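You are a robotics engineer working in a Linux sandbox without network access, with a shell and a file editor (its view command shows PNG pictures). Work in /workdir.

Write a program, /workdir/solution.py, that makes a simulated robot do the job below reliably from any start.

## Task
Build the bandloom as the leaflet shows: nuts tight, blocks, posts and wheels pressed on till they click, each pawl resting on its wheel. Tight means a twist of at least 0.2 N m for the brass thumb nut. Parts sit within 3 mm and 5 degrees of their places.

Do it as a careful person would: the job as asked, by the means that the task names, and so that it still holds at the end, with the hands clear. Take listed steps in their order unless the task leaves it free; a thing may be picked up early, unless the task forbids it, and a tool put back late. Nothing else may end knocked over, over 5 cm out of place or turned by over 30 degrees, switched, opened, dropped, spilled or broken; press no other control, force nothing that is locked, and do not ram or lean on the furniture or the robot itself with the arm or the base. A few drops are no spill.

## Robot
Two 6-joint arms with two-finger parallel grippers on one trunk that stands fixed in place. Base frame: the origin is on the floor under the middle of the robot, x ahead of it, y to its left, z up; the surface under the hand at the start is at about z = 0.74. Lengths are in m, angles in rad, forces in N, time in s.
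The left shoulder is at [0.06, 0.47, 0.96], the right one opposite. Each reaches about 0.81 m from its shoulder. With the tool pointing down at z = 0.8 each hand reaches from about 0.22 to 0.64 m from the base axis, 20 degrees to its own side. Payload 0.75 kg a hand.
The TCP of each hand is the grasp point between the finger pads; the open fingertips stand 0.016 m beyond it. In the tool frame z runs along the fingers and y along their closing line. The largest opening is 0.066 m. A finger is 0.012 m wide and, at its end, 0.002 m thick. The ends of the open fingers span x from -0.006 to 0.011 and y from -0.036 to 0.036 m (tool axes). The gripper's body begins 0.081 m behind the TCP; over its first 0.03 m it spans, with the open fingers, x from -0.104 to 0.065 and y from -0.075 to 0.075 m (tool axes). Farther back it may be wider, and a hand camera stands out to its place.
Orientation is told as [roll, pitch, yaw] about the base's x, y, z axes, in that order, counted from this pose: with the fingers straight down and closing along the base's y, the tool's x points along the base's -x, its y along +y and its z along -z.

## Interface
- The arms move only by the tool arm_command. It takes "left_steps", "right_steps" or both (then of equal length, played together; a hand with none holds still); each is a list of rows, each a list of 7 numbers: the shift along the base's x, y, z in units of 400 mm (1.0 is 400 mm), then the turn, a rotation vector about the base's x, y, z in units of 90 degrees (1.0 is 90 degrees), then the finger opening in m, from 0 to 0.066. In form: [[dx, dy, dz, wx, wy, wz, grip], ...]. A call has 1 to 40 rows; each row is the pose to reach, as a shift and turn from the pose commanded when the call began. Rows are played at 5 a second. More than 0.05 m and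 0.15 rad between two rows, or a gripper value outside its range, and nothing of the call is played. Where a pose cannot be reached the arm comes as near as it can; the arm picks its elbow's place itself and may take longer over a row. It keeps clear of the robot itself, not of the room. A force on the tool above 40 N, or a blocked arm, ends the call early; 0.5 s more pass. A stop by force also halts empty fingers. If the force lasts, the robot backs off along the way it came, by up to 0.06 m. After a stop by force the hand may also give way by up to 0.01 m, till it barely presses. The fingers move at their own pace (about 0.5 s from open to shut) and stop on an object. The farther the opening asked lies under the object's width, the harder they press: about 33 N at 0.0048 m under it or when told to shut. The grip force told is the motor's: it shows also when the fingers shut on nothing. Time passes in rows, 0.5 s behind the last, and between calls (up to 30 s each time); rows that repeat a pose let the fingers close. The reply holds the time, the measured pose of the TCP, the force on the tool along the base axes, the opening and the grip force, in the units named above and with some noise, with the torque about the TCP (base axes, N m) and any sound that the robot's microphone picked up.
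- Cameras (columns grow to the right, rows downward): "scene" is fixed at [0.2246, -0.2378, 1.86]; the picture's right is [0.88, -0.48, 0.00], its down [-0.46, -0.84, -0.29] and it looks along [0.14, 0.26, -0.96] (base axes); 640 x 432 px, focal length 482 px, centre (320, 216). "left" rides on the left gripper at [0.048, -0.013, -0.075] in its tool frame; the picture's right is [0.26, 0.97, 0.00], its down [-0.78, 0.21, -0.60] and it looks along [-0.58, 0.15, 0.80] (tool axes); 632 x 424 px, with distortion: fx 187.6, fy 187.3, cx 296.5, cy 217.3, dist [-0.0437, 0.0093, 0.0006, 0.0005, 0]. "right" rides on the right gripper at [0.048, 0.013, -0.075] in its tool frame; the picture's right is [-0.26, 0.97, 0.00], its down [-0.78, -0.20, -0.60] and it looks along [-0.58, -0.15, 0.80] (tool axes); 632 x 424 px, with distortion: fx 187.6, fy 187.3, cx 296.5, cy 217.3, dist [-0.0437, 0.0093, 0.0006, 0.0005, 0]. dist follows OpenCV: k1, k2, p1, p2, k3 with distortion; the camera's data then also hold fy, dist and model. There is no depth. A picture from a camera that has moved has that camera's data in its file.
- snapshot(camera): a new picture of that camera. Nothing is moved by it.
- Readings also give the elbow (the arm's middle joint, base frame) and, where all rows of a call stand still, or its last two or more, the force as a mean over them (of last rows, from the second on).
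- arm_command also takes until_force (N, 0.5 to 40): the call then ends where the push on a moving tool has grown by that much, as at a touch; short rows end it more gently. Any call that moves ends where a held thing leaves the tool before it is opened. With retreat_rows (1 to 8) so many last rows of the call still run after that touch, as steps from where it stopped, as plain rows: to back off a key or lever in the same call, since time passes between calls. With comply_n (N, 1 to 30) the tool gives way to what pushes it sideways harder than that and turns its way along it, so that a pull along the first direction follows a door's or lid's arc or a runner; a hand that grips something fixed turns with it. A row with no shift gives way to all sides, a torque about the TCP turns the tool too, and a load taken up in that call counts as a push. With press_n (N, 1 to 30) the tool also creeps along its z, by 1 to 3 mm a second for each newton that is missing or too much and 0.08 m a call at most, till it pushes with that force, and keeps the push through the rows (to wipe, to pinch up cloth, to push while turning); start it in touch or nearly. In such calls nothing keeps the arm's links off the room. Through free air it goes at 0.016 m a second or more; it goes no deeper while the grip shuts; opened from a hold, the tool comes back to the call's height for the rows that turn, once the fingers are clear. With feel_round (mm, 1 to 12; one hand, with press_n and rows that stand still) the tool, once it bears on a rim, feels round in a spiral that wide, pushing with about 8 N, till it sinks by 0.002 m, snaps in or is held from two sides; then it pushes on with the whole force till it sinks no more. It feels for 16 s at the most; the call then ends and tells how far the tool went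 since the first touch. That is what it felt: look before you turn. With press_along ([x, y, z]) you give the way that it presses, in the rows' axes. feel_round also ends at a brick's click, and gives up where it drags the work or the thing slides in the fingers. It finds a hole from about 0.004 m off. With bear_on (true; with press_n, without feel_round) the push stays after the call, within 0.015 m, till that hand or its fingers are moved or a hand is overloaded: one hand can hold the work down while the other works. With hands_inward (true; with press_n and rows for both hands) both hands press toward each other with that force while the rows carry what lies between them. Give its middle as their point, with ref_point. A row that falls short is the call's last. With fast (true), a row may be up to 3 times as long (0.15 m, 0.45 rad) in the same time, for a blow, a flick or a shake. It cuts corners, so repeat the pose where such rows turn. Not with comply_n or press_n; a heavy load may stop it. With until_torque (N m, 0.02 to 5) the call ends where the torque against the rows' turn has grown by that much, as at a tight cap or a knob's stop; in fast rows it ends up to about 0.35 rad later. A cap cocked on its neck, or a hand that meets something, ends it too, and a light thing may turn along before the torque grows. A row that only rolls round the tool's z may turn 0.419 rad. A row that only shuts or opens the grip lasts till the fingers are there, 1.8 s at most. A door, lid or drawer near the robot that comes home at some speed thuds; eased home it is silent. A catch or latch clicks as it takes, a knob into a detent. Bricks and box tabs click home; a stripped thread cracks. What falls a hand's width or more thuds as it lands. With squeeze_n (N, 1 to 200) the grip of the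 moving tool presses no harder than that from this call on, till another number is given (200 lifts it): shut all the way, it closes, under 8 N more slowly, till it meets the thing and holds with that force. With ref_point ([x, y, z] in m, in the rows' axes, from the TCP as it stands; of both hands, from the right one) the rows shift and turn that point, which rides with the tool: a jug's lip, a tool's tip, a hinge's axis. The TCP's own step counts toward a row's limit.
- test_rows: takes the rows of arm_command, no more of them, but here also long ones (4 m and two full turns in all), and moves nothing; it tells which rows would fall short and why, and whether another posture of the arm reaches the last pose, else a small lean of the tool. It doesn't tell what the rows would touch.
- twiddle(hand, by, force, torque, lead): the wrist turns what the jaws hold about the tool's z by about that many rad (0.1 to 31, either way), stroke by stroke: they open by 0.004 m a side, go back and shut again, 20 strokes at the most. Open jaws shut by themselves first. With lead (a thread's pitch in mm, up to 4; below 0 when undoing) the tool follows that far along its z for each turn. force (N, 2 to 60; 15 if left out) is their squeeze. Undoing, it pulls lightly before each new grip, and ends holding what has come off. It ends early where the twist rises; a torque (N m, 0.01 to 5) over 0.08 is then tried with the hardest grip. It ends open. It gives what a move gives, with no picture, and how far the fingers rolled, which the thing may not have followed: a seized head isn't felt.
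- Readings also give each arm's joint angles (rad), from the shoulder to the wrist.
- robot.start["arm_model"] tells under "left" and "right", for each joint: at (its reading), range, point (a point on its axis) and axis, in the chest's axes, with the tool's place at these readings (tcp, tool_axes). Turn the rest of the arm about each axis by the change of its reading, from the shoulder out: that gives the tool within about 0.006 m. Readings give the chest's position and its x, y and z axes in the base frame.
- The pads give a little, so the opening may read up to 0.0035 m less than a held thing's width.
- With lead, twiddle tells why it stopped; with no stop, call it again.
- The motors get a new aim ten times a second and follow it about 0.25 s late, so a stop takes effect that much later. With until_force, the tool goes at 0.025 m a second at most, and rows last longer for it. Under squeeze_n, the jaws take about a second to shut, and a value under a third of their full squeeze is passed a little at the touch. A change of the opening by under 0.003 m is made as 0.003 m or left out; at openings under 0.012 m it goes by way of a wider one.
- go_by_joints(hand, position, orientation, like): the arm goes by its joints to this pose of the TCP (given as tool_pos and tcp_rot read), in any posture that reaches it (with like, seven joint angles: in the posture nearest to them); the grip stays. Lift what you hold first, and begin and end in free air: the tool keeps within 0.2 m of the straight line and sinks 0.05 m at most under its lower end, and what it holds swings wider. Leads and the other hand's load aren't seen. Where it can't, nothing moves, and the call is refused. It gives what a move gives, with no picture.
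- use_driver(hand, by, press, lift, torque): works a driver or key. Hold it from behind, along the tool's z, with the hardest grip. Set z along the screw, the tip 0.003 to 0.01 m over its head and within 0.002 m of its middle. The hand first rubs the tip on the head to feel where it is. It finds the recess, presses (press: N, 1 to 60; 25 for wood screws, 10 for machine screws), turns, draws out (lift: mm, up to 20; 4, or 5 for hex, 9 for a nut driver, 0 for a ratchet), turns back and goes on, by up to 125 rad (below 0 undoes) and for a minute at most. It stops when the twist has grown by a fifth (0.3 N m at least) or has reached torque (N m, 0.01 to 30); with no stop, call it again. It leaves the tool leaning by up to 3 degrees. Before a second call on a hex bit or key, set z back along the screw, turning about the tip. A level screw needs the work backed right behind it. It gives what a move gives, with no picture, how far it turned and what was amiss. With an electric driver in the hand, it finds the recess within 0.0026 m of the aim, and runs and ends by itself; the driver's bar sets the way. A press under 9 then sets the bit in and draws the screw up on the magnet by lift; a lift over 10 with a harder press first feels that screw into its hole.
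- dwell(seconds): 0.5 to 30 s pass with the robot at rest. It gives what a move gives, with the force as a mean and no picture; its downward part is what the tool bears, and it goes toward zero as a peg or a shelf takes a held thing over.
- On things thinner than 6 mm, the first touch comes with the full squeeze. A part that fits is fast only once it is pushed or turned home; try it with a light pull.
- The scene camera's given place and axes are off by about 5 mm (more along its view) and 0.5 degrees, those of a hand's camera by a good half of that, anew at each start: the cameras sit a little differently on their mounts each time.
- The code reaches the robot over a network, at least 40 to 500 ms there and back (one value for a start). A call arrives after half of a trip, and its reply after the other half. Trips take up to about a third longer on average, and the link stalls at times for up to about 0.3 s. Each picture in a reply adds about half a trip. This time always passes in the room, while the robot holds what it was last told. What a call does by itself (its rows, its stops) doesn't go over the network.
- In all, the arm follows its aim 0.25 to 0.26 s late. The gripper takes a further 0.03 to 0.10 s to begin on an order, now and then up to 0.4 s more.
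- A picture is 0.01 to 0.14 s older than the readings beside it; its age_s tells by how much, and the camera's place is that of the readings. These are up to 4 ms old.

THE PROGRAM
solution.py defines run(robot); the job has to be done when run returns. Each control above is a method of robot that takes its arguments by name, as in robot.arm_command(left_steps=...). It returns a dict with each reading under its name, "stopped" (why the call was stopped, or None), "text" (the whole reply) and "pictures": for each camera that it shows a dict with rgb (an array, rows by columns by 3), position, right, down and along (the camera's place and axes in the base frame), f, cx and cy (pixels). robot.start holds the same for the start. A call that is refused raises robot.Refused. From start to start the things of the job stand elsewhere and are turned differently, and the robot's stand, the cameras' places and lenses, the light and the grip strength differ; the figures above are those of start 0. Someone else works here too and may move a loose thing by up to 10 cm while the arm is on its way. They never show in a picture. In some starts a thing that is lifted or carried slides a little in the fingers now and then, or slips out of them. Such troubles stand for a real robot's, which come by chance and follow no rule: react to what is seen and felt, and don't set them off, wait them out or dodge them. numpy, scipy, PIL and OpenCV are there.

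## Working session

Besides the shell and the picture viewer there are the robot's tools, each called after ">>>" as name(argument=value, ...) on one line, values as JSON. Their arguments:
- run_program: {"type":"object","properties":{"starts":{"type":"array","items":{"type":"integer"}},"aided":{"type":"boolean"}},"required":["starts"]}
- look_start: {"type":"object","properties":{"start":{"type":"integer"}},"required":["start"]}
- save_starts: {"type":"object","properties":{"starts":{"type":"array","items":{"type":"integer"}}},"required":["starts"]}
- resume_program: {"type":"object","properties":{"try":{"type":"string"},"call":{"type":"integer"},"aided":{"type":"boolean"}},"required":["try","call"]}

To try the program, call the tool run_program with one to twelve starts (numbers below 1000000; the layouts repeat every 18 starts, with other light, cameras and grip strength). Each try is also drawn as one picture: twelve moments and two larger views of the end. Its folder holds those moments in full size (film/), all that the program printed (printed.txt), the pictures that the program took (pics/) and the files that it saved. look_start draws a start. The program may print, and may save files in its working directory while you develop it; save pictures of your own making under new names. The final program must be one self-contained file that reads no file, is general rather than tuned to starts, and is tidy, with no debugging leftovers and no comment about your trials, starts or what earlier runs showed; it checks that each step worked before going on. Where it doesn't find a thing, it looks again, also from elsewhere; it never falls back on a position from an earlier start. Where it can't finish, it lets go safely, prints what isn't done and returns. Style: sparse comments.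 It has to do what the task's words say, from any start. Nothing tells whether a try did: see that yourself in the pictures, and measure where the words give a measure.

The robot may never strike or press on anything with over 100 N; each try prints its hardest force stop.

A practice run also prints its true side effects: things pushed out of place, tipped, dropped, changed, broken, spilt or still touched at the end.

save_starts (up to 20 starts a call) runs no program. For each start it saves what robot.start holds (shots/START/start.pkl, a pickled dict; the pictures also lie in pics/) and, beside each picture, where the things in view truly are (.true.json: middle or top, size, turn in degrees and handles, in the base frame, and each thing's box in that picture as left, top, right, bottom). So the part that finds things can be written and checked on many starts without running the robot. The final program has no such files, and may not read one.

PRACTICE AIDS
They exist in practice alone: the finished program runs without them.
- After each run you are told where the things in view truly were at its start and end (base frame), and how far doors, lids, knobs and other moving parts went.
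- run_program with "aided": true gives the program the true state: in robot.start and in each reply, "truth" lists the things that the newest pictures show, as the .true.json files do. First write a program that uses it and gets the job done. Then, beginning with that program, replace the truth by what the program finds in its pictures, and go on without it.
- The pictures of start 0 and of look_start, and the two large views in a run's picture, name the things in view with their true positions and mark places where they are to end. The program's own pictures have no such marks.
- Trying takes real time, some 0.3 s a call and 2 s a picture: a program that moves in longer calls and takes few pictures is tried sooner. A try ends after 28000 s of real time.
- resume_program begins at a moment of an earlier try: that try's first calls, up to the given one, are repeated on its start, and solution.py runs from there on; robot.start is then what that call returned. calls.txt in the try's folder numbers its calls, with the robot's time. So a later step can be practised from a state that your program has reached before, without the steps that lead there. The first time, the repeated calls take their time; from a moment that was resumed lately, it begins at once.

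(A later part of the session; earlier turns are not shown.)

```bash
cd /workdir; cat src/h_plan.py src/j_hands.py
```

```text
# ---------------------------------------------------------------- planning grasps

TIP = np.array([3.9, 0, 15.8]) * MM
BITES = {0.002: 0.5, 0.005: 0.1, 0.009: 0.0}
SPARE, BACK = 0.005, 0.035
PRESSED = BLOCK, POST, WHEEL
WEDGE = Shape().solid(np.concatenate([FINGERS[0].hulls[0] / MM + (0, y, 0) for y in (0, SPARE / MM)])).done()
WEDGE_EDGES = np.concatenate([np.linspace(a, b, 10) for a, b in (((9, 0, 16), (17, 5, -27)), ((-1, 0, 16), (-16, 4, -27)),
                                                                 ((9, 7, 16), (17, 25, -27)), ((-1, 7, 16), (-16, 23, -27)))]) * MM
PALM_POINTS = np.float32(np.r_[grid((-25, 28), (-75, -35, 35, 75), [-70]), grid((-118, -70), (-24, 24), [-88]), grid([67], (-25, 25), [-70])] * MM)
MEETINGS = [(np.array([0.37 + x, -0.07 + y, z]), expm(w)) for z in (0.87, 0.91, 0.95)
            for x, y, w in ((0, 0, (0, 0, 0)), (0, -0.04, (0.3, 0, 0)), (0, 0, (0, -0.4, 0)), (0, 0, (0, 0.4, 0)), (0, 0, (-0.3, 0, 0)),
                            (0, 0, (0, 0, 0.4)), (0, 0, (0, 0, -0.4)))]


class Goal:
    """Where a part belongs in the base's frame, and the way it goes in and how deep.

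    play is how far it may stand out when it is let go, out and spin tell how it was last seen to stand.
    """

    def __init__(self, kind, T, depth, way=-EZ):
        self.kind, self.T, self.depth, self.way = kind, T, depth * MM, way
        self.thing, self.done, self.clicked, self.presses, self.out, self.spin = None, False, False, 0, 0.0, 0.0
        self.play = {NUT: 0.008, BLOCK: 0.009, HEDDLE: 0.008}.get(kind, 0.0045)

    def admits(self, T):
        """Whether a part at this pose in the base's frame is in its place, or as far in as it gets before it is driven home."""
        off = diff(self.kind.nearest(T, self.T), self.T).reshape(2, 3)
        (aside, tilt), (self.out, self.spin) = np.linalg.norm(np.cross(off, self.way), axis=1), -off @ self.way
        log('say', '  placed', mm(off), self.kind.name)  #dbg
        return (aside < 0.003 and tilt * self.kind.shape.radius < 0.005 and abs(self.spin) < 0.25
                and -0.003 < self.out < (0.009 if self.kind in (NUT, PAWL, *PRESSED) else 0.003))

    def station(self, planner, base, room):
        way = base.T[:3, :3] @ self.way
        station = Station(planner, self.poses(base), room, -way * (self.depth + 0.006), way, {NUT: 100, BLOCK: 3, POST: 3}.get(self.kind, 0.6))
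        station.cost[..., planner.widths < 0.02] += np.inf if self.kind is NUT else 0
        return station

    def poses(self, base):
        """The poses in which the part may be let go: a pawl raised, the bobbin half way down its spindle."""
        turns = turn(EZ, np.radians([45, 30, 60, 72])) if self.kind is PAWL else self.kind.same
        return base.T @ self.T @ at_mm(z=22 * (self.kind is BOBBIN)) @ turns


def goals():
    """The parts' places, in the leaflet's order."""
    across, ends, sides = turn(EZ, PI / 2), (-1, 1), (1, -1)
    return [Goal(PLAIN, at_mm(0, MID + 82) @ turn(EZ, PI), 21), Goal(EARED, at_mm(0, MID - 82), 21),
            *[Goal(NUT, at_mm(0, MID + 40 * s, 16.6), 11.2) for s in sides],
            *[Goal(BRACE, at_mm(55 * e, MID, 30) @ across, 20) for e in ends],
            *[Goal(BEAM, at_mm(115 * e, MID, 51) @ UPRIGHT, 30) for e in ends],
            *[Goal(BLOCK, at_mm(115 * e, MID + 82 * s, 74.8), 17.3) for s in sides for e in ends],
            *[Goal(WHEEL, at_mm(115 * e, MID - 92.5, 51) @ UPRIGHT, 14.6, EY) for e in ends],
            *[Goal(PAWL, at_mm(82 * e, MID - 96.5, 79.5) @ UPRIGHT @ turn(EY, PI * (e < 0)), 16.5, EY) for e in ends],
            *[Goal(POST, at_mm(0, MID + 82 * s, 49.8), 11.7) for s in sides],
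            Goal(BOBBIN, at_mm(70, 95.6, 27.5), 24), Goal(HEDDLE, at_mm(0, MID, 99.2) @ across, 14)]


@functools.cache
def grasps(kind):
    """Tool poses in the part's frame, one for each set that its symmetry makes alike, with their widths and costs."""
    rows, skin, tip = [], kind.shape.skin(0.003), TIP * (0.2 if kind is NUT else 0.8, 1, 1)
    for (p, axis, width), (bite, cost) in itertools.product(kind.pinches, BITES.items()):
        poses = (pose(swing(EY, axis), p) @ turn(EY, np.arange(24) * PI / 12)[:, None] @ HALF_TURN @ pose(p=bite * EZ - tip)).reshape(-1, 4, 4)
        lever = norm(np.cross(kind.centre - p, axis))
        for G in poses:
            P = apply(inv(G), skin)
            P[:, 1] = abs(P[:, 1])
            if PALM.distance(P[::4]).min() > 0.01 and FINGERS[0].distance(P - (width / 2 + 0.002) * EY).min() > 0.0008:
                rows.append((G, width, cost + 150 * kind.mass * lever))
    G, widths, costs = map(np.array, zip(*rows))
    copies = np.unique((kind.same[:, None] @ G).reshape(-1, 16).round(4) + 0.0, axis=0, return_inverse=True)[1].reshape(-1, len(G))
    keep = np.sort(np.unique(copies.min(0), return_index=True)[1])
    return G[keep], widths[keep], costs[keep]


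def tightness(gap):
    return np.where(gap > 0.001, 0.3 * (0.004 / np.clip(gap, 0.001, 0.01)) ** 2 - 0.048, np.inf)


def awkwardness(q):
    """A cost for joints near their limits."""
    room = slack(q)
    return np.where(room > 0.02, 0.03 / np.clip(room, 0.02, 0.3) - 0.1, np.inf)


class Station:
    """What each arm's grasps cost for a part at any of some poses; `entry` leads out of its place.

    The costs are first guessed, and raised by a check for collisions when a plan relies on them.
    """

    def __init__(self, planner, poses, room, entry, way=-EZ, strictness=0.4, skews=(0,)):
        self.planner, self.room, self.entry = planner, room, entry
        self.poses, skews = np.tile(poses, (len(skews), 1, 1)), np.repeat(skews, len(poses))
        self.tools = self.poses[:, None] @ planner.grasps @ (pose(p=TIP) @ turn(EX, skews) @ pose(p=-TIP))[:, None]
        self.cost, self.checked = np.full((2,) + self.tools.shape[:2], np.inf), set()
        s, g = np.nonzero(self.tools[..., 2, 2] < -0.2)
        T = self.tools[s, g]
        tips = WEDGE_EDGES[::10] + planner.widths[g, None, None] / 2 * EY
        tips = apply(T, np.concatenate([tips, tips * (1, -1, 1)], 1))
        height = (tips[..., 2] - level_at(room.things, tips)).min(1)
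        cost = np.where(height > 0.0005, 0.0003 / height.clip(0.0005, 0.003) - 0.1, np.inf) + strictness * angle(T[:, :3, 2], way) ** 2
        cost += 8 * abs(skews[s])
        for a, arm in enumerate(planner.arms):
            q = arm.joints(np.array([T, moved(T, entry), T @ shift(z=-BACK)]))
            self.cost[a, s, g] = cost + awkwardness(q).max(0) + np.where(abs(q - q[0]).max((0, 2)) < 1, 0, np.inf)

    def best(self, a, g):
        """The poses of the part and of the tool."""
        s = np.argmin(self.cost[a, :, g])
        return self.poses[s], self.tools[s, g]

    def confirm(self, a, g):
        s = np.argmin(self.cost[a, :, g])
        if (a, s, g) in self.checked:
            return True
        T, arm, width = self.tools[s, g], self.planner.arms[a], self.planner.widths[g]
        hand = hand_solids(T, width + 2 * SPARE)
        gap = self.room.clearance(hand[1:] + hand_solids(T, width)[1:] + hand_solids(moved(T, self.entry * 0.7), width)[1:], 0.01, False)
        bulk = [(PALM, T), (PALM, moved(T, self.entry * 1.4)), (PALM, T @ shift(z=-BACK)), (FOREARM, arm.frames(arm.joints(T))[1])]
        gap = min(gap, self.room.clearance(bulk, 0.015) - 0.005) if gap > 0 else gap
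        self.cost[a, s, g] += tightness(gap)
        self.checked.add((a, s, g))
        return False


class Planner:
    """Finds chains of grasps that bring a part from one station to another, passing it from hand to hand on the way.

    If the part is held, that grasp is added as the last one. Grasps like the shunned ones cost more.
    """

    def __init__(self, arms, kind, room, shunned):
        self.arms, self.kind, self.room, self.skip = arms, kind, room, 4 * len(shunned) % len(MEETINGS)
        self.grasps, self.widths, self.own = grasps(kind)
        for G in shunned:
            self.own = self.own + 0.8 * np.exp(-(((kind.same[:, None] @ self.grasps - G) * (2, 2, 2, 80)) ** 2).sum((2, 3)).min(0))
        self.holding = np.full((2, len(self.own) + 1), np.inf)
        for a, arm in enumerate(arms):
            if arm.held:
                self.grasps, self.widths, self.own = np.r_[self.grasps, [inv(arm.hold)]], np.r_[self.widths, arm.width], np.r_[self.own, 0]
                self.holding[a, -1] = 0
        self.copies = kind.same[::1 + kind.round]
        facing = self.grasps[:, :3, 2] @ np.swapaxes((self.copies[:, None] @ self.grasps)[..., :3, 2], 1, 2)
        self.passes, self.which, self.meetings = np.float32(self.passing(facing).min(0)), {}, {}

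    @staticmethod
    def passing(facing):
        """The least cost of a handover, from the cosine of the angle between the hands."""
        return np.where((facing < 0.7) & (facing > -0.9), 2 + 0.5 * (facing + 0.3) ** 2, np.inf)

    def check_fingers(self, g):
        """Raises the costs of handovers from this grasp by how near the fingers come."""
        T = np.float32(inv(self.grasps[g]) @ self.copies[:, None] @ self.grasps)
        cost = self.passing(T[..., 2, 2])
        s, h = np.nonzero(np.isfinite(cost) & (T[..., 2, 2] > -0.15))
        cost[s, h] += tightness(PALM.distance(apply(T[s, h], PALM_POINTS).reshape(-1, 3)).reshape(len(s), -1).min(1, initial=1) - 0.011)
        s, h = np.nonzero(cost < np.inf)
        P = np.float32(WEDGE_EDGES + self.widths[h, None, None] / 2 * EY)
        P = apply(T[s, h], np.concatenate([P, P * np.float32([1, -1, 1])], 1))
        P[..., 1] = abs(P[..., 1]) - self.widths[g] / 2
        cost[s, h] += 2 * tightness(WEDGE.distance(P.reshape(-1, 3)).reshape(P.shape[:2]).min(1, initial=1) - 0.001)
        self.passes[g] = self.passes[:, g] = np.maximum(self.passes[g], cost.min(0))
        self.which[g] = cost.argmin(0)

    def meeting(self, a, g, h):
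        """A pose of the part in which arm a can pass it on, and the other hand's pose in the part's frame; or None."""
        tools = [self.grasps[g], self.copies[self.which[g][h]] @ self.grasps[h]]
        solids = [s for G, i in zip(tools, (g, h)) for s in hand_solids(G, self.widths[i] + 2 * SPARE)]
        if PALM.distance(apply(inv(tools[0]) @ tools[1], PALM.skin(0.012))).min() < 0.012:
            return None
        up, left = -unit(tools[0][:3, 2] + tools[1][:3, 2]), unit(tools[1][:3, 2] - tools[0][:3, 2]) * self.arms[a].sign
        frame = inv(pose(np.array([np.cross(left, up), left, up]).T, self.kind.centre))
        for p, R in MEETINGS[self.skip:] + MEETINGS[:self.skip]:
            T = pose(R, p) @ frame
            if (all(slack(self.arms[i].joints(T @ G @ shift(z=-d))) > 0.1 for i, G in zip((a, 1 - a), tools) for d in (0, BACK))
                    and self.room.clearance([(shape, T @ U) for shape, U in solids + [(self.kind.shape, np.eye(4))]], 0.03) >= 0.03):
                return T, tools[1]
        return None

    def confirm(self, a, g, h):
        if g not in self.which:
            return self.check_fingers(g)
        if (a, g, h) not in self.meetings:
            self.meetings[a, g, h] = self.meeting(a, g, h)
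        if not self.meetings[a, g, h]:
            self.passes[g, h] = np.inf
        return self.meetings[a, g, h]

    def chain(self, start, end, limit=12):
        """The cost and the (arm, grasp) links of the cheapest chain; without a start it begins with the grasp that holds."""
        for _ in range(3000):
            first, ahead = start.cost.min(1) if start else self.holding, [np.float32(end.cost.min(1) + self.own)]
            while len(ahead) < 4 and min(limit, (first + ahead).min()) > first.min() + ahead[0].min() + 2 * len(ahead):
                ahead.append((self.passes + ahead[-1][::-1, None]).min(2) + np.float32(self.own))
            total = first + ahead
            n, a, g = best_of(-total)
            if not total[n, a, g] < limit:
                break
            links = [(a, g)]
            for rest in ahead[:n][::-1]:
                links.append((1 - a, np.argmin(self.passes[g] + rest[1 - a])))
                a, g = links[-1]
            if all([not start or start.confirm(*links[0]), end.confirm(a, g)]) and all(self.confirm(*p, q[1]) for p, q in zip(links, links[1:])):
                return total.min(), links
        return np.inf, []


# ---------------------------------------------------------------- taking, passing and putting down

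def dragged(T, point, ways, girth, steps=6):
    """The poses of a thing with that radius of gyration, while one of its points is dragged straight along each of the ways."""
    T, path = np.broadcast_to(T, (len(ways), 4, 4)), []
    for _ in range(steps):
        r = T[:, :3, :3] @ point * (1, 1, 0)
        spin = np.cross(r, ways / steps) / (girth ** 2 + (r * r).sum(1, keepdims=True))
        T = nudged(T, np.c_[ways / steps - np.cross(spin, r), spin])
        path.append(T)


class Hands(Eyes):
    def __init__(self, robot):
        super().__init__(robot)
        self.goals = goals()

    def far(self, P):
        """How far the points lie from the nearer shoulder."""
        return np.min([np.linalg.norm(P[..., :2] - arm.shoulder[:2], axis=-1) for arm in self.arms], 0)

    def reach(self, arm, thing, G):
        """From just behind it, goes to the pose G in the thing's frame."""
        self.line(arm, thing.T @ G @ shift(z=-0.012))
        self.line(arm, thing.T @ G, 0.005)
        self.settle(arm, thing.T @ G, 0.001)

    def close(self, arm, thing, G, width):
        tip = pose(p=TIP)
        miss = diff(inv(thing.T @ G @ tip) @ arm.tool() @ tip, np.eye(4))
        axis = max((sign * axis for _, axis, _ in thing.kind.pinches for sign in (1, -1)), key=lambda axis: axis @ G[:3, 1])
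        G = G @ tip if thing.kind.round else pose(swing(G[:3, 1], axis) @ G[:3, :3], apply(G, TIP))
        if norm(miss[:3]) < 0.006:
            arm.set_grip(0)
        log('say', '  close', arm.side, thing.kind.name, 'miss', mm(miss), 'gap', mm([arm.gap, width]), arm.squeeze)  #dbg
        if not -0.003 - 0.08 * width * thing.kind.round < arm.gap - width < 0.003:
            self.back_off(arm, width)
            thing.lost = not thing.in_hand
            raise Mishap(f'the fingers missed the {thing.kind.name}')
        arm.held, arm.hold, arm.width = thing, tip @ inv(G @ nudged(np.eye(4), miss * (1, 0, 1, 0, 1, 0))), arm.gap
        arm.load, thing.in_hand = thing.kind.mass, True
        self.still = [t for t in self.still if t is not thing]

    def back_off(self, arm, width):
        arm.set_grip(width + 2 * SPARE)
        self.line(arm, arm.tool() @ shift(z=-BACK))

    def let_go(self, arm):
        arm.held.in_hand = self.other(arm).held is arm.held
        arm.held, arm.load = None, 0.0
        self.back_off(arm, arm.width)

    def way_out(self, thing):
        """The shift that lifts the thing, or draws it out of a place on the loom."""
        for goal in self.goals:
            off = apply(inv(self.base.T), thing.T[:3, 3]) - goal.T[:3, 3]
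            if goal.kind is thing.kind and norm(np.cross(off, goal.way)) < 0.006 and abs(off @ goal.way) < goal.depth:
                return -self.base.T[:3, :3] @ goal.way * (goal.depth + 0.01 + 0.022 * (goal.kind is BOBBIN))
        return 0.03 * EZ

    def pick(self, arm, thing, G, width):
        self.park(self.other(arm))
        room, gap, out, self.trying = self.room(arm=arm), width + 2 * SPARE, self.way_out(thing), G
        far = [T for T in thing.T @ G @ pose(p=np.outer((0.085, 0.07, 0.055), -EZ))
               if slack(arm.joints(T)) > 0.03 and room.clearance(hand_solids(T, gap)) > 0.005]
        self.travel(arm, far[0] if far else thing.T @ G @ shift(z=-BACK), gap)
        for near in range(2):
            if near:
                self.line(arm, thing.T @ G @ shift(z=-BACK), 0.02)
            before = thing.T
            self.look(arm, thing)
            log('say', '  seen', mm(diff(thing.T, before)), 'fit %.2f' % thing.fit)  #dbg
            if thing.fit < max(0.38 - 0.05 * self.failures, 0.25):
                thing.T, thing.lost, self.trying = before, True, None
                self.duds.append(thing.centre)
                raise Mishap(f'the {thing.kind.name} is not where it was')
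        self.reach(arm, thing, G)
        self.close(arm, thing, G, width)
        self.line(arm, moved(arm.tool(), out), 0.006)
        self.look(arm)

    def hand_over(self, giver, T, G, width):
        """Holds the part out at T for the other hand, which takes it at G in the part's frame."""
        taker, thing, self.trying = self.other(giver), giver.held, G
        self.travel(giver, T @ inv(giver.hold))
        self.look_in_hand(giver, giver.snapshot())
        self.travel(taker, thing.T @ G @ shift(z=-BACK), width + 2 * SPARE)
        self.look_across(taker, thing)
        self.reach(taker, thing, G)
        self.close(taker, thing, G, width)
        self.let_go(giver)
        self.check(taker)
        self.park(giver)
        self.look_in_hand(taker, taker.snapshot())

    def look_across(self, arm, thing):
        """Corrects where the hand is by the part that the other hand holds."""
        view, scenery = arm.snapshot(), self.scenery()
        before = view.T
        adjust([(view, thing)], [[view], [thing]], spread((0.0015, 0.006), (0.0003, 0.015)), (5, 4, 3, 2.5, 2, 1.5, 1.2, 1), scenery)
        arm.bias = view.T @ inv(before) @ arm.bias
        log('look', self, view, [thing])  #dbg
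        log('say', '  across fit %.2f' % rate(thing, [view], scenery))  #dbg

    def fetch(self, things, destination):
        """Brings one of the things into a hand that can take it to a station. Returns the arm and the part's pose there."""
        kind = things[0].kind
        for _ in range(6):
            planner = Planner(self.arms, kind, self.room(), self.shunned)
            end, cost, links = destination(planner), 12, []
            holder = next((arm for arm in self.arms if arm.held), None)
            for thing in [None] if holder else things:
                skews = (0,) if kind.round or kind.mass > 0.03 else (0, -0.15, 0.15, -0.3, 0.3)
                start = thing and Station(planner, thing.T @ kind.same, self.room(thing), self.way_out(thing), skews=skews)
                option = planner.chain(start, end, cost)
                if option[1]:
                    (cost, links), chosen = option, (thing, start)
            log('say', 'plan', kind.name, '%.1f' % cost, ['LR'[a] + '%.0f' % (planner.widths[g] / MM) for a, g in links])  #dbg
            if not links:
                raise Stuck(f'no way to move the {kind.name}')
            (a, g), (thing, start) = links[0], chosen
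            if not holder:
                self.pick(self.arms[a], thing, inv(thing.T) @ start.best(a, g)[1], planner.widths[g])
            elif len(links) > 1:
                self.hand_over(holder, *planner.meetings[a, g, links[1][1]], planner.widths[links[1][1]])
            else:
                return holder, end.best(a, g)[0]
            log('checkpoint', self, 'holding ' + kind.name)  #dbg
        raise Mishap(f'the {kind.name} does not come to lie right in the hand')

    def put_aside(self, thing, taken=()):
        """Lays the thing on a free spot nearby; `taken` are solids to keep away from as well."""
        kind, room = thing.kind, Room([t for t in self.things if t is not thing], taken)
        spots = grid(np.arange(self.things[0].T[0, 3] - 0.15, 0.62, 0.015), np.arange(-0.55, 0.75, 0.015))
        free = KDTree(np.concatenate(room.patches)[:, :2]).query(spots)[0] - kind.shape.radius
        rings = np.pad(spots, ((0, 0), (0, 1)))[:, None] + ROUND[::3, :3, 0] * (kind.shape.radius + 0.015)
        rings[..., 2] = levels = level_at(self.things, rings)
        mottled = tones(sample(self.scene.rgb, self.scene.project(rings.reshape(-1, 3)))).reshape(rings.shape).std(1) @ (2, 2, 1)
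        i = np.argmin(np.linalg.norm(spots - thing.centre[:2], axis=1) + 10 * (0.04 - free).clip(0) + 100 * (0.015 - free).clip(0)
                      + 3 * (self.far(spots) - 0.5).clip(0) + 9 * (np.ptp(levels, axis=1) > 0.002) + mottled * (levels[:, 0] < MAT - 0.002))
        log('say', 'aside', spots[i], mm(free[i]), '%.2f' % mottled[i], levels[i, 0])  #dbg
        up = kind.ups[0] if self.failures < 4 else thing.T[2, :3]
        yaws = np.arange(1 if kind.round and abs(up[2]) > 0.99 else 12) * PI / 6
        poses = (kind.resting(up, yaws, np.tile(spots[i], (len(yaws), 1)), levels[i, 0])[:, None] @ kind.same).reshape(-1, 4, 4)
        try:
            arm, T = self.fetch([thing], lambda planner: Station(planner, poses, self.room(thing), 0.02 * EZ))
        except Stuck:
            if thing.in_hand:
                raise
            return self.shove(thing)
        self.travel(arm, moved(T, 0.025 * EZ) @ inv(arm.hold))
        self.look(arm)
        self.line(arm, T @ inv(arm.hold), 0.005, push=-3 * EZ)
        self.let_go(arm)
        thing.T = rested(kind, thing.T, self.things)
        self.look(arm, thing)
        thing.lost = thing.fit < 0.4

    def shove(self, thing):
        """Pushes a thing that cannot be taken as it lies to where it can, with shut fingertips."""
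        kind, P, room, rest = thing.kind, apply(thing.T, thing.shape.skin(0.004)), self.room(), self.room(thing)
        planner, centre, options = Planner(self.arms, kind, room, []), pose(p=thing.centre), []
        for _ in range(6000):
            way, length = expm(self.rng.uniform(0, 2 * PI) * EZ)[0], self.rng.uniform(0.02, 0.06)
            lane = P[abs((P - self.rng.choice(P)) @ np.cross(EZ, way)) < 0.005]
            touch = lane[np.argmin(lane @ way)]
            tips = touch + np.outer(np.linspace(-self.rng.uniform(0.012, 0.035), length, 6), way)
            tips[:, 2] = level_at(self.things, tips[:, None] + ROUND[::6, :3, 0] * 0.008).max() + 0.004
            tools = pose(self.rng.choice(STANCES), tips) @ pose(p=-TIP)
            arm = max(self.arms, key=lambda arm: slack(arm.joints(tools[0])))
            if len(options) < 150 and slack(arm.joints(np.r_[tools, tools @ shift(z=-BACK)])).min() > 0.05 and tips[0, 2] < lane[:, 2].max() - 0.004:
                path = dragged(centre, touch - thing.centre, length * way[None], 0.5 * kind.shape.radius)[:, 0] @ inv(centre) @ thing.T
                gap = min([room.clearance(hand_solids(tools[0], 0), 0.004)] + [rest.clearance(hand_solids(T, 0), 0.004) for T in tools[1:]])
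                free = [rest.clearance([(kind.shape, T)], ground=False) for T in path[1::2]]
                ground = level_at(self.things, apply(path[-1] @ inv(thing.T), P))
                if gap > 0.001 and min(free) > -0.001 and ground.mean() < level_at(self.things, P).mean() + 0.001 and path[-1, 0, 3] > 0.28:
                    end = rested(kind, path[-1], self.things)
                    cost = min(Station(planner, end @ kind.same, rest, 0.03 * EZ).cost.min(), 2) + 10 * max(self.far(apply(end, kind.centre)) - 0.55, 0)
                    options.append((cost + tightness(gap) - 50 * free[-1] + 3 * length, arm, inv(thing.T) @ tools[0], tips[-1] - tips[0], end))
        if not options:
            raise Mishap(f'the {kind.name} cannot be got at')
        cost, arm, G, way, end = min(options, key=lambda option: option[0])
        log('say', 'shove', kind.name, len(options), '%.2f' % cost, mm(way, 0), 'tilt %.2f' % angle((thing.T @ G)[:3, 2], -EZ), mm(diff(end, thing.T), 0))  #dbg
        self.park(self.other(arm))
        self.travel(arm, thing.T @ G @ shift(z=-BACK), 0.0)
        self.look(arm)
        self.reach(arm, thing, G)
        thing.T, thing.lost = end, True
        self.line(arm, moved(arm.tool(), way), 0.005)
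        self.line(arm, moved(arm.tool(), -0.005 * unit(way)) @ shift(z=-BACK))
```

```bash
cd /workdir; cat src/c_see.py src/b_parts.py
```

```text
# ---------------------------------------------------------------- pictures and edge fitting

def sample(image, uv):
    uv = np.asarray(uv, np.float32)
    flat = uv.reshape(-1, 2)
    flat = np.concatenate([flat, np.zeros((-len(flat) % 256 + 256, 2), np.float32)]).reshape(-1, 256, 2)
    out = cv2.remap(image, flat, None, cv2.INTER_LINEAR, borderMode=cv2.BORDER_REPLICATE)
    return out.reshape((-1,) + image.shape[2:])[:uv.size // 2].reshape(uv.shape[:-1] + image.shape[2:]).astype(np.float32)


def strength(g):
    g = np.maximum(g - 0.8, 0)
    return g / (g + 3.0)


class View:
    """A picture with its camera; T is the camera's pose, x to the right, y down, z along the view."""

    def __init__(self, picture):
        self.rgb = np.asarray(picture['rgb'], np.uint8)
        u, _, v = np.linalg.svd(np.array([picture['right'], picture['down'], picture['along']]).T)
        self.T = self.told = pose(u @ v, picture['position'])
        self.f = np.array([picture['f'], picture.get('fy', picture['f'])])
        self.c = np.array([picture['cx'], picture['cy']]) - 0.5
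        self.dist = np.array(picture.get('dist', np.zeros(5)), float)
        self.size = np.array(self.rgb.shape[1::-1])
        self.covered = np.zeros(self.size[::-1] // 2, bool)
        self.maps, self.arm = {}, None

    def lens(self, X):
        """Pixels of points in the camera's frame."""
        k1, k2, p1, p2 = self.dist[:4].tolist()
        z = np.maximum(X[..., 2], 1e-3)
        x, y = X[..., 0] / z, X[..., 1] / z
        r2 = np.minimum(x * x + y * y, 6)
        k = 1 + r2 * (k1 + k2 * r2)
        return np.stack([x * k + 2 * p1 * x * y + p2 * (r2 + 2 * x * x),
                         y * k + p1 * (r2 + 2 * y * y) + 2 * p2 * x * y], -1) * self.f + self.c

    def project(self, P):
        return self.lens((np.asarray(P) - self.T[:3, 3]) @ self.T[:3, :3])

    def flow(self, P):
        """Pixels of the points, and how they move for a metre along each world axis."""
        uv = self.project(P[..., None, :] + np.eye(4, 3, -1) * 1e-5)
        return uv[..., 0, :], (uv[..., 1:, :] - uv[..., :1, :]) * 1e5

    def cells(self, uv):
        """Flat indices into the half-size maps; whatever is out of the picture falls on their rim."""
        w, h = self.size // 2
        return np.clip(uv[..., 1] * 0.5 + 0.25, 0, h - 1).astype(np.int32) * w + np.clip(uv[..., 0] * 0.5 + 0.25, 0, w - 1).astype(np.int32)

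    def cover(self, solids, grow=2):
        """Marks the (shape, pose) pairs as hiding what is behind them."""
        mask = self.covered.astype(np.uint8)
        for shape, T in solids:
            for hull in shape.hulls:
                P = apply(T, hull)
                P = ((P[:, None] + np.linspace(0, 1, 5)[:, None, None, None] * (P - P[:, None])).reshape(-1, 3) - self.T[:3, 3]) @ self.T[:3, :3]
                P = P[P[:, 2] > 0.3 * np.hypot(P[:, 0], P[:, 1])]
                if len(P) > 2:
                    outline = cv2.convexHull((self.lens(P) / 2).astype(np.int32))
                    cv2.fillConvexPoly(mask, outline, 1)
                    cv2.polylines(mask, [outline], True, 1, 2 * grow)
        self.covered, self.maps = mask > 0, {}

    def open_to(self, P, others=(), covers=True):
        """Which points are in the picture and not behind the hand or the given (shape, pose) pairs."""
        uv = self.project(P)
        ok = ((uv > 3) & (uv < self.size - 4)).all(-1) & ~(self.covered.ravel()[self.cells(uv)] & covers)
        for shape, T in others:
            back, i = inv(T), np.flatnonzero(ok)
            if len(i):
                ok[i] = ~shape.hides(apply(back, P[i]), apply(back, self.T[:3, 3]))
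        return ok

    def edge_map(self, reach):
        """Half-size maps of edge strength within reach, above that of the neighbourhood, for twelve directions."""
        if reach not in self.maps:
            tone = cv2.GaussianBlur(np.sqrt(self.rgb.astype(np.float32) + 12) * 16, (0, 0), 0.7)
            gx, gy = cv2.Sobel(tone, -1, 1, 0, scale=1 / 8), cv2.Sobel(tone, -1, 0, 1, scale=1 / 8)
            a, b, c = (cv2.transform(x, np.full((1, 3), 1 / 3)) for x in (gx * gx, gy * gy, gx * gy))
            level, way = strength(0.6 * np.sqrt(a + b)), (cv2.phase(a - b, 2 * c) * (127.9 / PI)).astype(np.uint8)
            disc = cv2.getStructuringElement(cv2.MORPH_ELLIPSE, (2 * reach + 1,) * 2)
            maps = []
            for i in range(12):
                x = level * cv2.LUT(way, np.exp(5 * np.cos(np.arange(256) * PI / 128 - i * PI / 6) - 5).astype(np.float32))
                x = cv2.GaussianBlur(cv2.resize(cv2.dilate(x, disc), self.size // 2, interpolation=cv2.INTER_AREA), (0, 0), 0.3 * reach + 0.1)
                x = (x - 0.7 * cv2.blur(x, (4 * reach + 7,) * 2)) * ~self.covered
                x[[0, -1]], x[:, [0, -1]] = 0, 0
                maps.append((127 * x).astype(np.int8).ravel())
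            self.maps[reach] = np.array(maps)
        return self.maps[reach]


def facing(shape, eye):
    """Which edge samples are outlines or creases seen from the eyes, given in the shape's frame."""
    a, b = (eye.astype(np.float32) @ N.T.astype(np.float32) - (shape.P * N).sum(1).astype(np.float32) for N in (shape.N1, shape.N2))
    return a * b < 0, (np.minimum(a, b) > 0.002) & ~shape.smooth


def edge_scores(view, shape, poses, shifts, reach, count=40):
    """For each pose and each shift of it: the mean edge strength along the shape's edges."""
    maps, (w, h) = view.edge_map(reach), view.size // 2
    shifts, scores = np.c_[shifts, np.ones(len(shifts))].T.astype(np.float32), []
    for part in np.array_split(poses, len(poses) * max(count * shifts.shape[1], 4 * len(shape.P)) // 400000 + 1):
        if not len(part):
            continue
        outline, crease = facing(shape, apply(inv(part), view.T[:3, 3]))
        total = np.cumsum((outline + np.float32(0.5) * crease) * (shape.length * shape.exposed).astype(np.float32), axis=1)
        i = np.array([np.searchsorted(t, (np.arange(count) + 0.5) / count * t[-1]) for t in total])
        R = np.swapaxes(part[:, :3, :3], 1, 2)
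        uv, flow = view.flow(shape.P[i] @ R + part[:, None, :3, 3])
        t = ((shape.T[i] @ R)[..., None, :] @ flow)[..., 0, :]
        bins = np.round(np.arctan2(t[..., 0], -t[..., 1]) * 12 / PI).astype(np.int32) % 12
        motion = (np.concatenate([flow, uv[..., None, :] + 0.5], -2) / 2).reshape(-1, 4, 2).astype(np.float32)
        u, v = (np.clip(motion[..., k] @ shifts, 0, n - 1).astype(np.int32) for k, n in enumerate((int(w), int(h))))
        v *= int(w)
        v += u
        v += bins.reshape(-1, 1) * maps.shape[1]
        scores.append(maps.take(v).reshape(len(part), count, -1).sum(1, dtype=np.int32))
    return np.concatenate(scores) / np.float32(127 * count)


class Edges:
    """The edge samples of one shape that one view can show."""

    def __init__(self, view, shape, T, others=(), covers=True, spacing=2.5):
        self.view = view
        eye = apply(inv(T), view.T[:3, 3])
        outline, crease = facing(shape, eye)
        i = np.flatnonzero((outline | crease) & shape.exposed)
        P = apply(T, shape.P[i])
        span = np.linalg.norm(view.project(P + shape.T[i] @ T[:3, :3].T * shape.length[i, None]) - view.project(P), axis=1)
        keep = np.diff(np.floor(np.r_[0, np.cumsum(np.minimum(span, spacing))] / spacing)) > 0
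        i, P = i[keep], P[keep]
        ok = view.open_to(P, others, covers)
        ok[ok] = ~shape.hides(shape.P[i[ok]], eye)
        i = i[ok]
        self.outline, self.line, self.P, self.T = outline[i], shape.line[i], shape.P[i], shape.T[i]

    def __len__(self):
        return len(self.P)

    def place(self, T):
        """World points, their pixels, the edge normals there, and the motion along them for a metre along each world axis."""
        P = apply(T, self.P)
        uv, flow = self.view.flow(P)
        t = unit(((self.T @ T[:3, :3].T)[:, None] @ flow)[:, 0])
        n = np.stack([-t[:, 1], t[:, 0]], 1)
        return P, uv, n, (flow @ n[..., None])[..., 0]

    def contrast(self, uv, n, offsets):
        """Steepness of the picture across each sample at evenly spaced offsets, and its brightness there."""
        step = offsets[1] - offsets[0]
        k = max(1, int(round(0.75 / step)))
        grid = uv[:, None] + n[:, None] * (offsets[0] + step * np.arange(-k, len(offsets) + k))[:, None]
        along = np.stack([n[:, 1], -n[:, 0]], 1)[:, None] * 0.8
        tone = (sample(self.view.rgb, grid + along) + sample(self.view.rgb, grid - along)) / 2
        joined = ((self.line[1:] == self.line[:-1]) & (abs(np.diff(uv, axis=0)).max(1) < 14))[:, None, None].astype(np.float32)
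        total, count = tone.copy(), np.ones((len(tone), 1, 1), np.float32)
        total[1:] += tone[:-1] * joined
        total[:-1] += tone[1:] * joined
        count[1:] += joined
        count[:-1] += joined
        total /= count
        g = (total[:, 2 * k:] - total[:, :-2 * k]) / (2 * k * step)
        return np.sqrt((g * g).mean(2)), total[:, k:-k].mean(2)

    def match(self, uv, n, sigma):
        """For each sample: the offset of the picture's edge along the normal, the trust in it, and how well it fits."""
        step = 0.5 if sigma < 2.1 else 1.0 if sigma < 5 else 2.0
        k = int(np.ceil((2.2 * sigma + 1) / step))
        s = np.arange(-k, k + 1) * step
        g, tone = self.contrast(uv, n, s)
        a, b, c = g[:, :-2], g[:, 1:-1], g[:, 2:]
        at = s[1:-1] + step * np.clip(0.5 * (c - a) / np.maximum(2 * b - a - c, 1e-6), -0.5, 0.5)
        w = (b >= a) * (b > c) * strength(8 * b / np.sqrt(tone[:, 1:-1] + 12)) * np.exp(-0.5 * (at / sigma) ** 2)
        total = w.sum(1)
        return (w * at).sum(1) / (total + 1e-9), total / (total + 0.25), w.max(1)


class Thing:
    def __init__(self, kind, T):
        self.kind, self.shape, self.T = kind, kind.shape, T
        self.in_hand, self.lost, self.fit, self.merit = False, False, 1.0, 1.0

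    @property
    def centre(self):
        return apply(self.T, self.kind.centre)

    @property
    def solid(self):
        return self.shape, self.T


def in_front(view, thing, things):
    """The solids that may hide a part of the thing."""
    others = [t for t in things if t is not thing and t.kind is not SHEET]
    rays = np.array([apply(t.T, t.shape.middle) for t in [thing] + others]) - view.T[:3, 3]
    far, radii = np.linalg.norm(rays, axis=1), np.array([t.shape.radius for t in [thing] + others])
    cone = np.arcsin(np.minimum(radii / far, 1)) + PI * (radii > far)
    near = (angle(rays, rays[0]) < cone + cone[0]) & (far - radii < far[0] + radii[0])
    return [t.solid for t, close in zip(others, near[1:]) if close]


def spread(*sizes):
    """The covariance of independent motions, each given as (shift, turn) or as six numbers."""
    return np.diag(np.concatenate([np.repeat(s, 6 // len(s)) for s in sizes]) ** 2 + 1e-14)


def adjust(pairs, groups, prior, sigmas, scenery=(), offset=0.0):
    """Moves each group of views and things as one body until the edges of the (view, thing) pairs fit.

    prior is the covariance of the groups' motions, offset how far they have moved already.
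    Returns that motion, its covariance, and each pair's count of samples and mean fit.
    """
    trust, x = np.linalg.inv(prior), np.zeros(6 * len(groups)) + offset
    for k, sigma in enumerate(sigmas):
        if k % 3 == 0:
            edges = [Edges(v, t.shape, t.T, in_front(v, t, scenery), not t.in_hand) for v, t in pairs]
        origins = [getattr(g[0], 'centre', g[0].T[:3, 3]) for g in groups]
        H, b, fits = trust.copy(), -trust @ x, np.zeros((len(pairs), 2))
        for (view, thing), e, fit in zip(pairs, edges, fits):
            if len(e) < 3:
                continue
            P, uv, n, G = e.place(thing.T)
            r, w, good = e.match(uv, n, sigma)
            fit[:] = len(e), np.average(good, weights=1 + e.outline)
            signs = [(i, (thing in g) - (view in g)) for i, g in enumerate(groups) if (thing in g) != (view in g)]
            if signs:
                J = np.concatenate([s * np.c_[G, np.cross(P - origins[i], G)] for i, s in signs], 1)
                cols = np.concatenate([6 * i + np.arange(6) for i, _ in signs])
                shared = np.bincount(e.line, w)[e.line] * (0.02 + (G * G).sum(1) * 0.00012 ** 2)
                w = w * (0.6 + 0.4 * e.outline) / (0.25 * sigma ** 2 + shared)
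                H[np.ix_(cols, cols)] += (J.T * w) @ J
                b[cols] += J.T @ (w * r)
        step = np.linalg.solve(H, b) * (1.25 if k < len(sigmas) - 1 else 1)
        x += step
        for g, origin, s in zip(groups, origins, step.reshape(-1, 6)):
            motion = nudged(pose(p=origin), s) @ pose(p=-origin)
            for member in g:
                member.T = motion @ member.T
    return x, np.linalg.inv(H), fits


# ---------------------------------------------------------------- the kit

TABLE, MAT = 0.740, 0.749
MID = -20.8


def mirrored(half):
    return half + [(-x, z) for x, z in reversed(half)]


def pin(shape, r, z0, z1, at):
    return shape.lathe([(r, z0), (r, z1 - 1), (r - 1, z1)], at)


def plate_shape():
    return Shape(3).box(-152, 152, -115.5, 115.5, -13.3, 0).block((-145, 145), (-108, 108), (-14.8, -13))


def base_shape():
    s = plate_shape()
    for x, y, r, h in PINS:
        pin(s, r, 0, h, at_mm(x, y))
    return s


def side_shape(eared):
    rise = [(92.9, 74.8), (90.9, 88.7), (73.8, 88.7)] if eared else [(79.8, 74.8)]
    half = [(148, 0), (148, 62.8), (138, 74.8), (121.5, 74.8), (121.5, 44.9), (108.5, 44.9), (108.5, 74.8)] + rise + [
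        (69.9, 49.8), (61.4, 49.8), (61.4, 39.9), (48.6, 39.9), (48.6, 49.8), (10.4, 49.8), (10.4, 36.9)]
    s = Shape().prism(mirrored(half), -6.7, 6.7, UPRIGHT).box(-85, 85, 6.7, 57, 0, 9.6)
    for x, y in ((-70, 27), (70, 27), (0, 42)):
        s.circle(3.45, 9.6, at_mm(x, y))
    for x in (-82, 82) if eared else ():
        pin(s, 2.9, 6.7, 25, at_mm(x, 0, 79.5) @ UPRIGHT)
    return s


def pawl_shape():
    eye = [(8.6 * np.cos(a), 8.6 * np.sin(a)) for a in np.linspace(0.565, 2 * PI - 0.694, 16)]
    tooth, tip = [(30, -5.5), (31, -8.4), (34.3, -8.4), (35, -5.5)], [(41.7, -5.5), (41.7, -0.1), (29.4, 1.5)]
    s = Shape(1.5).prism(eye + tooth + tip, -6, 6, solid=False).circle(3.2, 6).circle(3.2, -6, facing=-1)
    for outline in (eye, tooth, [eye[0], eye[-1]] + tip):
        s.solid([(x, y, z) for x, y in outline for z in (-6, 6)])
    return s


def toothed(shape, tooth, count, z0, z1):
    teeth = np.array(tooth) @ turn(EZ, -np.arange(count) * 2 * PI / count)[:, :2, :2]
    for outline in [*teeth, teeth[:, [0, -1]].reshape(-1, 2)]:
        shape.solid([(x, y, z) for x, y in outline for z in (z0, z1)])
    return shape.prism(teeth.reshape(-1, 2), z0, z1, solid=False).done()


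def knob_shape():
    return Shape(1.5).lathe([(15.3, 8), (15.3, 25), (12, 28)]).circle(6.2, 0, facing=-1)


def bored(profile, top):
    return Shape(1.5).lathe(profile).circle(3.4, top).circle(3.4, -top, facing=-1)


def mat_shape():
    s = Shape(3).box(-173.3, 173.3, -431.6, 451.6, -9, -1.5).box(-170, 170, -427.8, 448, -1.5, 0)
    for x, y, a, b, h in SOCKETS:
        s.box(-a, a, -b, b, 0, h, at_mm(x, y), solid=False).box(5.7 - a, a - 5.7, 5.7 - b, b - 5.7, 0, h, at_mm(x, y), hole=True)
    return s


def holder_shape(xs, half_length, inner, outer, h):
    s = Shape(1.5)
    for x in xs:
        s.box(x - half_length, x + half_length, inner, outer, 0, h).box(x - half_length, x + half_length, -outer, -inner, 0, h)
    return s


PINS = ([(x, MID + y, 2.6, 8.3) for x in (-70, 70) for y in (-55, 55)] + [(0, MID + y, 2.8, 20.8) for y in (-40, 40)]
        + [(70, 95.6, 2.8, 46)])
SOCKETS = [(-72.5, -191.7 - 60 * i, 13, 13.6, 17.7) for i in range(4)] + [(x, -408, 16.8, 12.9, 12.8) for x in (58.9, 133.7)]
HALF_TURN = turn(EZ, np.array([0, PI]))
ROUND = turn(EZ, np.arange(24) * PI / 12)
PHASES = turn(EZ, np.arange(8) * PI / 48)
FLANGE = np.array([(-85, 6.7), (85, 57)]) * MM


class Kind:
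    """A sort of part: its shape, the turns that leave it the same, how it can lie, and where it can be pinched.

    ups are its own directions that point up at rest, the first `stands` of them firmly.
    A pinch is a point, the closing line and the width. A toothed part has a round shape and a fine one.
    """

    def __init__(self, name, shape, count=0, same=ROUND[:1], ups=(EZ,), stands=1, pinches=(), mass=0.01, centre=None, fine=None):
        self.name, self.shape, self.fine, self.count, self.same, self.mass = name, shape.done(), fine, count, same, mass
        self.ups, self.stands = unit(ups), stands
        self.pinches = [(np.array(p) * MM, axis, w * MM) for p, axis, w in pinches]
        self.centre = self.shape.middle if centre is None else np.array(centre) * MM
        self.round = len(same) >= len(ROUND)

    def resting(self, up, yaw, xy, level):
        """Poses with the centre over xy and the lowest point on the level."""
        R = expm(np.multiply.outer(yaw, EZ)) @ swing(up, EZ)
        z = level - (self.shape.corners @ up).min() + self.centre @ up
        return pose(R, np.concatenate([xy, np.broadcast_to(z, np.shape(xy)[:-1])[..., None]], -1) - R @ self.centre)

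    def nearest(self, T, other):
        """The same placing as T, turned by a symmetry so that it is most like the other pose."""
        options = T @ self.same
        T = options[np.argmax((options[:, :3, :3] * other[:3, :3]).sum((1, 2)))]
        return pose(swing(other[:3, 2], T[:3, 2]) @ other[:3, :3], T[:3, 3]) if self.round else T


SIDE_PINCHES = ([((x, 0, z), EY, 13.4) for x, z in ((0, 26), (-26, 36), (26, 36))] + [((x, 44, 4.8), EZ, 9.6) for x in (-22, 22)]
                + [((x, 0, 24.9), EZ, 49.8) for x in (-26, 26)])
SIDE_UPS = [EZ, EY, (0, -0.78, -0.62)]
BASE = Kind('base', base_shape(), 1, mass=0.55, centre=(0, 0, -6.6))
PLAIN = Kind('plain side', side_shape(False), 1, ups=SIDE_UPS, pinches=SIDE_PINCHES, mass=0.2, centre=(0, 8, 25))
EARED = Kind('eared side', side_shape(True), 1, ups=SIDE_UPS, pinches=SIDE_PINCHES, mass=0.2, centre=(0, 8, 26))
BRACE = Kind('brace', Shape().prism(mirrored([(74.1, 0), (74.1, 9.8), (89.8, 9.8), (89.8, 0), (99, 0), (99, 21.9)]), -5.7, 5.7, UPRIGHT),
             2, HALF_TURN, [EZ, EY, -EZ], 2, mass=0.03,
             pinches=[((x, 0, 11), axis, w) for x in (-50, -24, 0, 24, 50) for axis, w in ((EY, 11.4), (EZ, 21.9))])
BEAM = Kind('beam', Shape().lathe([(5, -93.4), (6, -92.4), (6, -72.9), (13.2, -72.9), (14.2, -71.9), (14.2, 71.9), (13.2, 72.9), (6, 72.9),
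                                   (6, 90), (8.9, 90), (8.9, 92.5), (5.9, 92.5), (5.9, 106.1), (4.9, 107.1)]),
            2, ROUND, [EX], 0, [((0, 0, z), EY, 28.4) for z in (-40, -18, 4, 26, 48)], 0.07, (0, 0, 4))
BLOCK = Kind('block', Shape(1.5).box(-13.7, 13.7, -6.7, 6.7, 0, 14.5).box(-5.9, 5.9, -6.8, 6.8, -17.3, 0),
             4, HALF_TURN, [EY, -EZ, EZ, (0.91, 0, 0.41), EX], 2, centre=(0, 0, 1.8),
             pinches=[((0, 0, 7.2), EX, 27.4), ((0, 0, 7.2), EY, 13.4), ((0, 0, -9), EX, 11.8), ((0, 0, -9), EY, 13.6), ((0, 0, -1.4), EZ, 31.8)])
POST = Kind('post', Shape(1.5).prism(mirrored([(15.9, 0), (11.9, 63.4), (4.9, 63.4), (4.9, 49.4)]), -7.9, 7.9, UPRIGHT)
            .box(-9.8, 9.8, -6.7, 6.7, -11.7, 0), 2, HALF_TURN, [EY, (1, 0, 0.063), EZ, -EZ], 2, mass=0.02, centre=(0, 0, 23),
            pinches=[((0, 0, z), axis, w) for z in (9, 24, 40, 55) for axis, w in ((EX, 31.8 - 0.126 * z), (EY, 15.8))])
PAWL = Kind('pawl', pawl_shape(), 2, ups=[EZ, -EZ, EY, (-0.2, -1, 0)], stands=2, centre=(11, -1, 0),
            pinches=[((19, -1.4, 0), unit((0.07, 1, 0)), 8.4), ((0, 0, 0), EY, 17.2), ((2, 0, 0), EZ, 12), ((26, -1.8, 0), EZ, 12)])
WHEEL = Kind('wheel', knob_shape().lathe([(22, 0), (22, 8)]), 2, ROUND, [EZ, -EZ, (0.94, 0, -0.33)], 2, mass=0.03, centre=(0, 0, 11),
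             pinches=[((0, 0, 18), EY, 30.8), ((0, 0, 4), EY, 46), ((4, 0, 14), EZ, 28)],
             fine=toothed(knob_shape(), [(20.35, -2.77), (23.9, -1.93), (23.6, 2.31), (20.3, 3.0)], 12, 0, 8))
NUT = Kind('nut', bored([(7.4, -7), (7.4, -1.3), (12.7, -1.3), (12.7, 7)], 7), 2, ROUND, [EZ, -EZ, EX], 2, mass=0.04, centre=(0, 0, 1),
           pinches=[((0, 0, 2.3), EY, 25), ((3, 0, 0), EZ, 14)],
           fine=toothed(bored([(7.4, -7), (7.4, -1.4)], 7), [(12.04, -2.1), (13.3, 0), (12.04, 2.1)], 16, -1.4, 7))
BOBBIN = Kind('bobbin', bored([(16, -27.5), (16, -22.3), (13.7, -22.3), (13.7, 22.3), (16, 22.3), (16, 27.5)], 27.5),
              1, np.r_[ROUND, turn(EX, PI) @ ROUND], [EZ, EX], mass=0.02,
              pinches=[((0, 0, 0), EY, 27.4), ((0, 0, 10), EY, 27.4), ((0, 0, 24), EY, 32), ((2, 0, 0), EZ, 55)])
HEDDLE = Kind('heddle', Shape().box(-100, 100, -3.6, 3.6, 0, 15.9).box(-60.7, 60.7, -3.6, 3.6, -66.2, -54.7)
              .block((-57, 57), (-2, 2), (-54.7, 0)), 1, HALF_TURN, [EY], 0, mass=0.04, centre=(0, 0, -18),
              pinches=[((x, 0, 8), EY, 7.2) for x in (-28, 0, 28)] + [((x, 0, 8), EZ, 15.9) for x in (-72, 72)])
SIDES = PLAIN, EARED
KINDS = [BASE, PLAIN, EARED, HEDDLE, BEAM, BRACE, POST, WHEEL, BOBBIN, BLOCK, NUT, PAWL]

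SHEET = Kind('mat', mat_shape())
LEAFLET = Kind('leaflet', Shape(4).box(-150.5, 150.5, -205.5, 205.5, -3, 0), ups=[(0.866, 0, 0.5)])
PLATE = Kind('plate', plate_shape())
CRADLE, STAND = Kind('cradle', holder_shape((-50, 50), 5, 15, 21, 22)), Kind('stand', holder_shape((-45, 45), 5, 4.5, 12, 20))
FITTINGS = ([(Kind('socket', holder_shape((0,), a, b - 5.7, b, h).block((-a, 5.7 - a), (-b, b), (0, h)).block((a - 5.7, a), (-b, b), (0, h))),
              at_mm(x, y)) for x, y, a, b, h in SOCKETS] + [(CRADLE, at_mm(71, y)) for y in (-193.7, -255.7)] + [(STAND, at_mm(60.7, 205.7))])
HOLDERS = {BLOCK: [at_mm(x, y, h) @ turn(EZ, PI / 2) for x, y, _, _, h in SOCKETS[:4]], POST: [at_mm(x, y, h) for x, y, _, _, h in SOCKETS[4:]],
           BEAM: [T @ at_mm(z=21.3) @ turn(EY, -PI / 2) for kind, T in FITTINGS if kind is CRADLE], HEDDLE: [FITTINGS[-1][1] @ at_mm(z=69)]}
# For each kind: the colour map that shows it, that map's weight, and the merit from which a find is beyond doubt.
LOOKS = {PLAIN: (2, 0.15, 0.65), EARED: (2, 0.15, 0.65), HEDDLE: (2, 0, 0.5), BEAM: (2, 0, 0.65), BRACE: (2, 0.4, 0.95), POST: (2, 0.4, 0.88),
         BLOCK: (2, 0.4, 0.92), PAWL: (2, 0.4, 0.92), NUT: (2, -0.4, 0.85), BOBBIN: (2, -0.4, 0.72), WHEEL: (3, 0.15, 0.63)}


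# ---------------------------------------------------------------- the hand

def finger_shape(sign):
    """One finger in the tool's frame, with its pad at y = 0; its edges are the lines on its inner face."""
    def arc(x, y, z, r, a):
        return np.c_[x + r * np.cos(a), y - 0.1 * r * np.sin(a), z + r * np.sin(a)].tolist()

    rim = [(18.7, 5.8, -37.1), (9.1, -0.3, 15.5), (-1.2, -0.1, 16.1), (-24, 6.1, -49.5)]
    window = [(17, 7.5, -55.4), (-16.7, 6.85, -55.6), (2.5, 1.7, -1.8), (10.4, 6.2, -43.1), (16.7, 7, -49.7)]
    back = [(8.6, 1.7, 16.5), (19.5, 25, -37.5)]
    bulge = arc(19.2, 7.2, -50, 8.3, np.linspace(-1, 0.9, 8))
    holes = [arc(x, 7.6 + 0.02 * x, -61.9, 1.1, np.arange(9) * PI / 4) for x in (-11.1, 0.5, 12.3)]
    s = Shape(1.5)
    for line in [rim, window, back, bulge] + holes:
        P = np.array(line) * (1, sign, 1) * MM
        for a, b in zip(P, P[1:]):
            s.edge(a, b, -sign * EY, -sign * EY)
    root = [rim[0], back[1], (-26, 7, -57), (-26, 27, -57)] + bulge + [(x + 0.4, 27, z) for x, _, z in bulge]
    for points in (rim + back + [(-1.2, 1.7, 16.1), (-24, 27, -49.5)], root, grid((-18, 19.3), (7.9, 28), (-56, -74))):
        s.solid(np.array(points) * (1, sign, 1))
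    return s.done()


FINGERS = [finger_shape(1), finger_shape(-1)]
PALM = (Shape().block((-25, 28), (-75, 75), (-100, -70)).block((28, 67), (-25, 25), (-100, -70))
        .block((-118, -25), (-24, 24), (-142, -88)).block((-30, 30), (-32, 32), (-225, -100)).done())
RAIL = Shape().block((-25, 13), (-75, 75), (-100, -73)).done()
FOREARM = Shape().block((-36, 36), (-40, 40), (-30, 320)).done()
UPPER_ARM = Shape().block((-40, 90), (-55, 55), (0, 335)).done()
LIMBS = {shape: Kind('limb', shape) for shape in FINGERS + [RAIL]}
WIDEST = 0.066


def hand_solids(T, gap):
    return [(PALM, T), (FINGERS[0], T @ shift(y=gap / 2)), (FINGERS[1], T @ shift(y=-gap / 2))]
```

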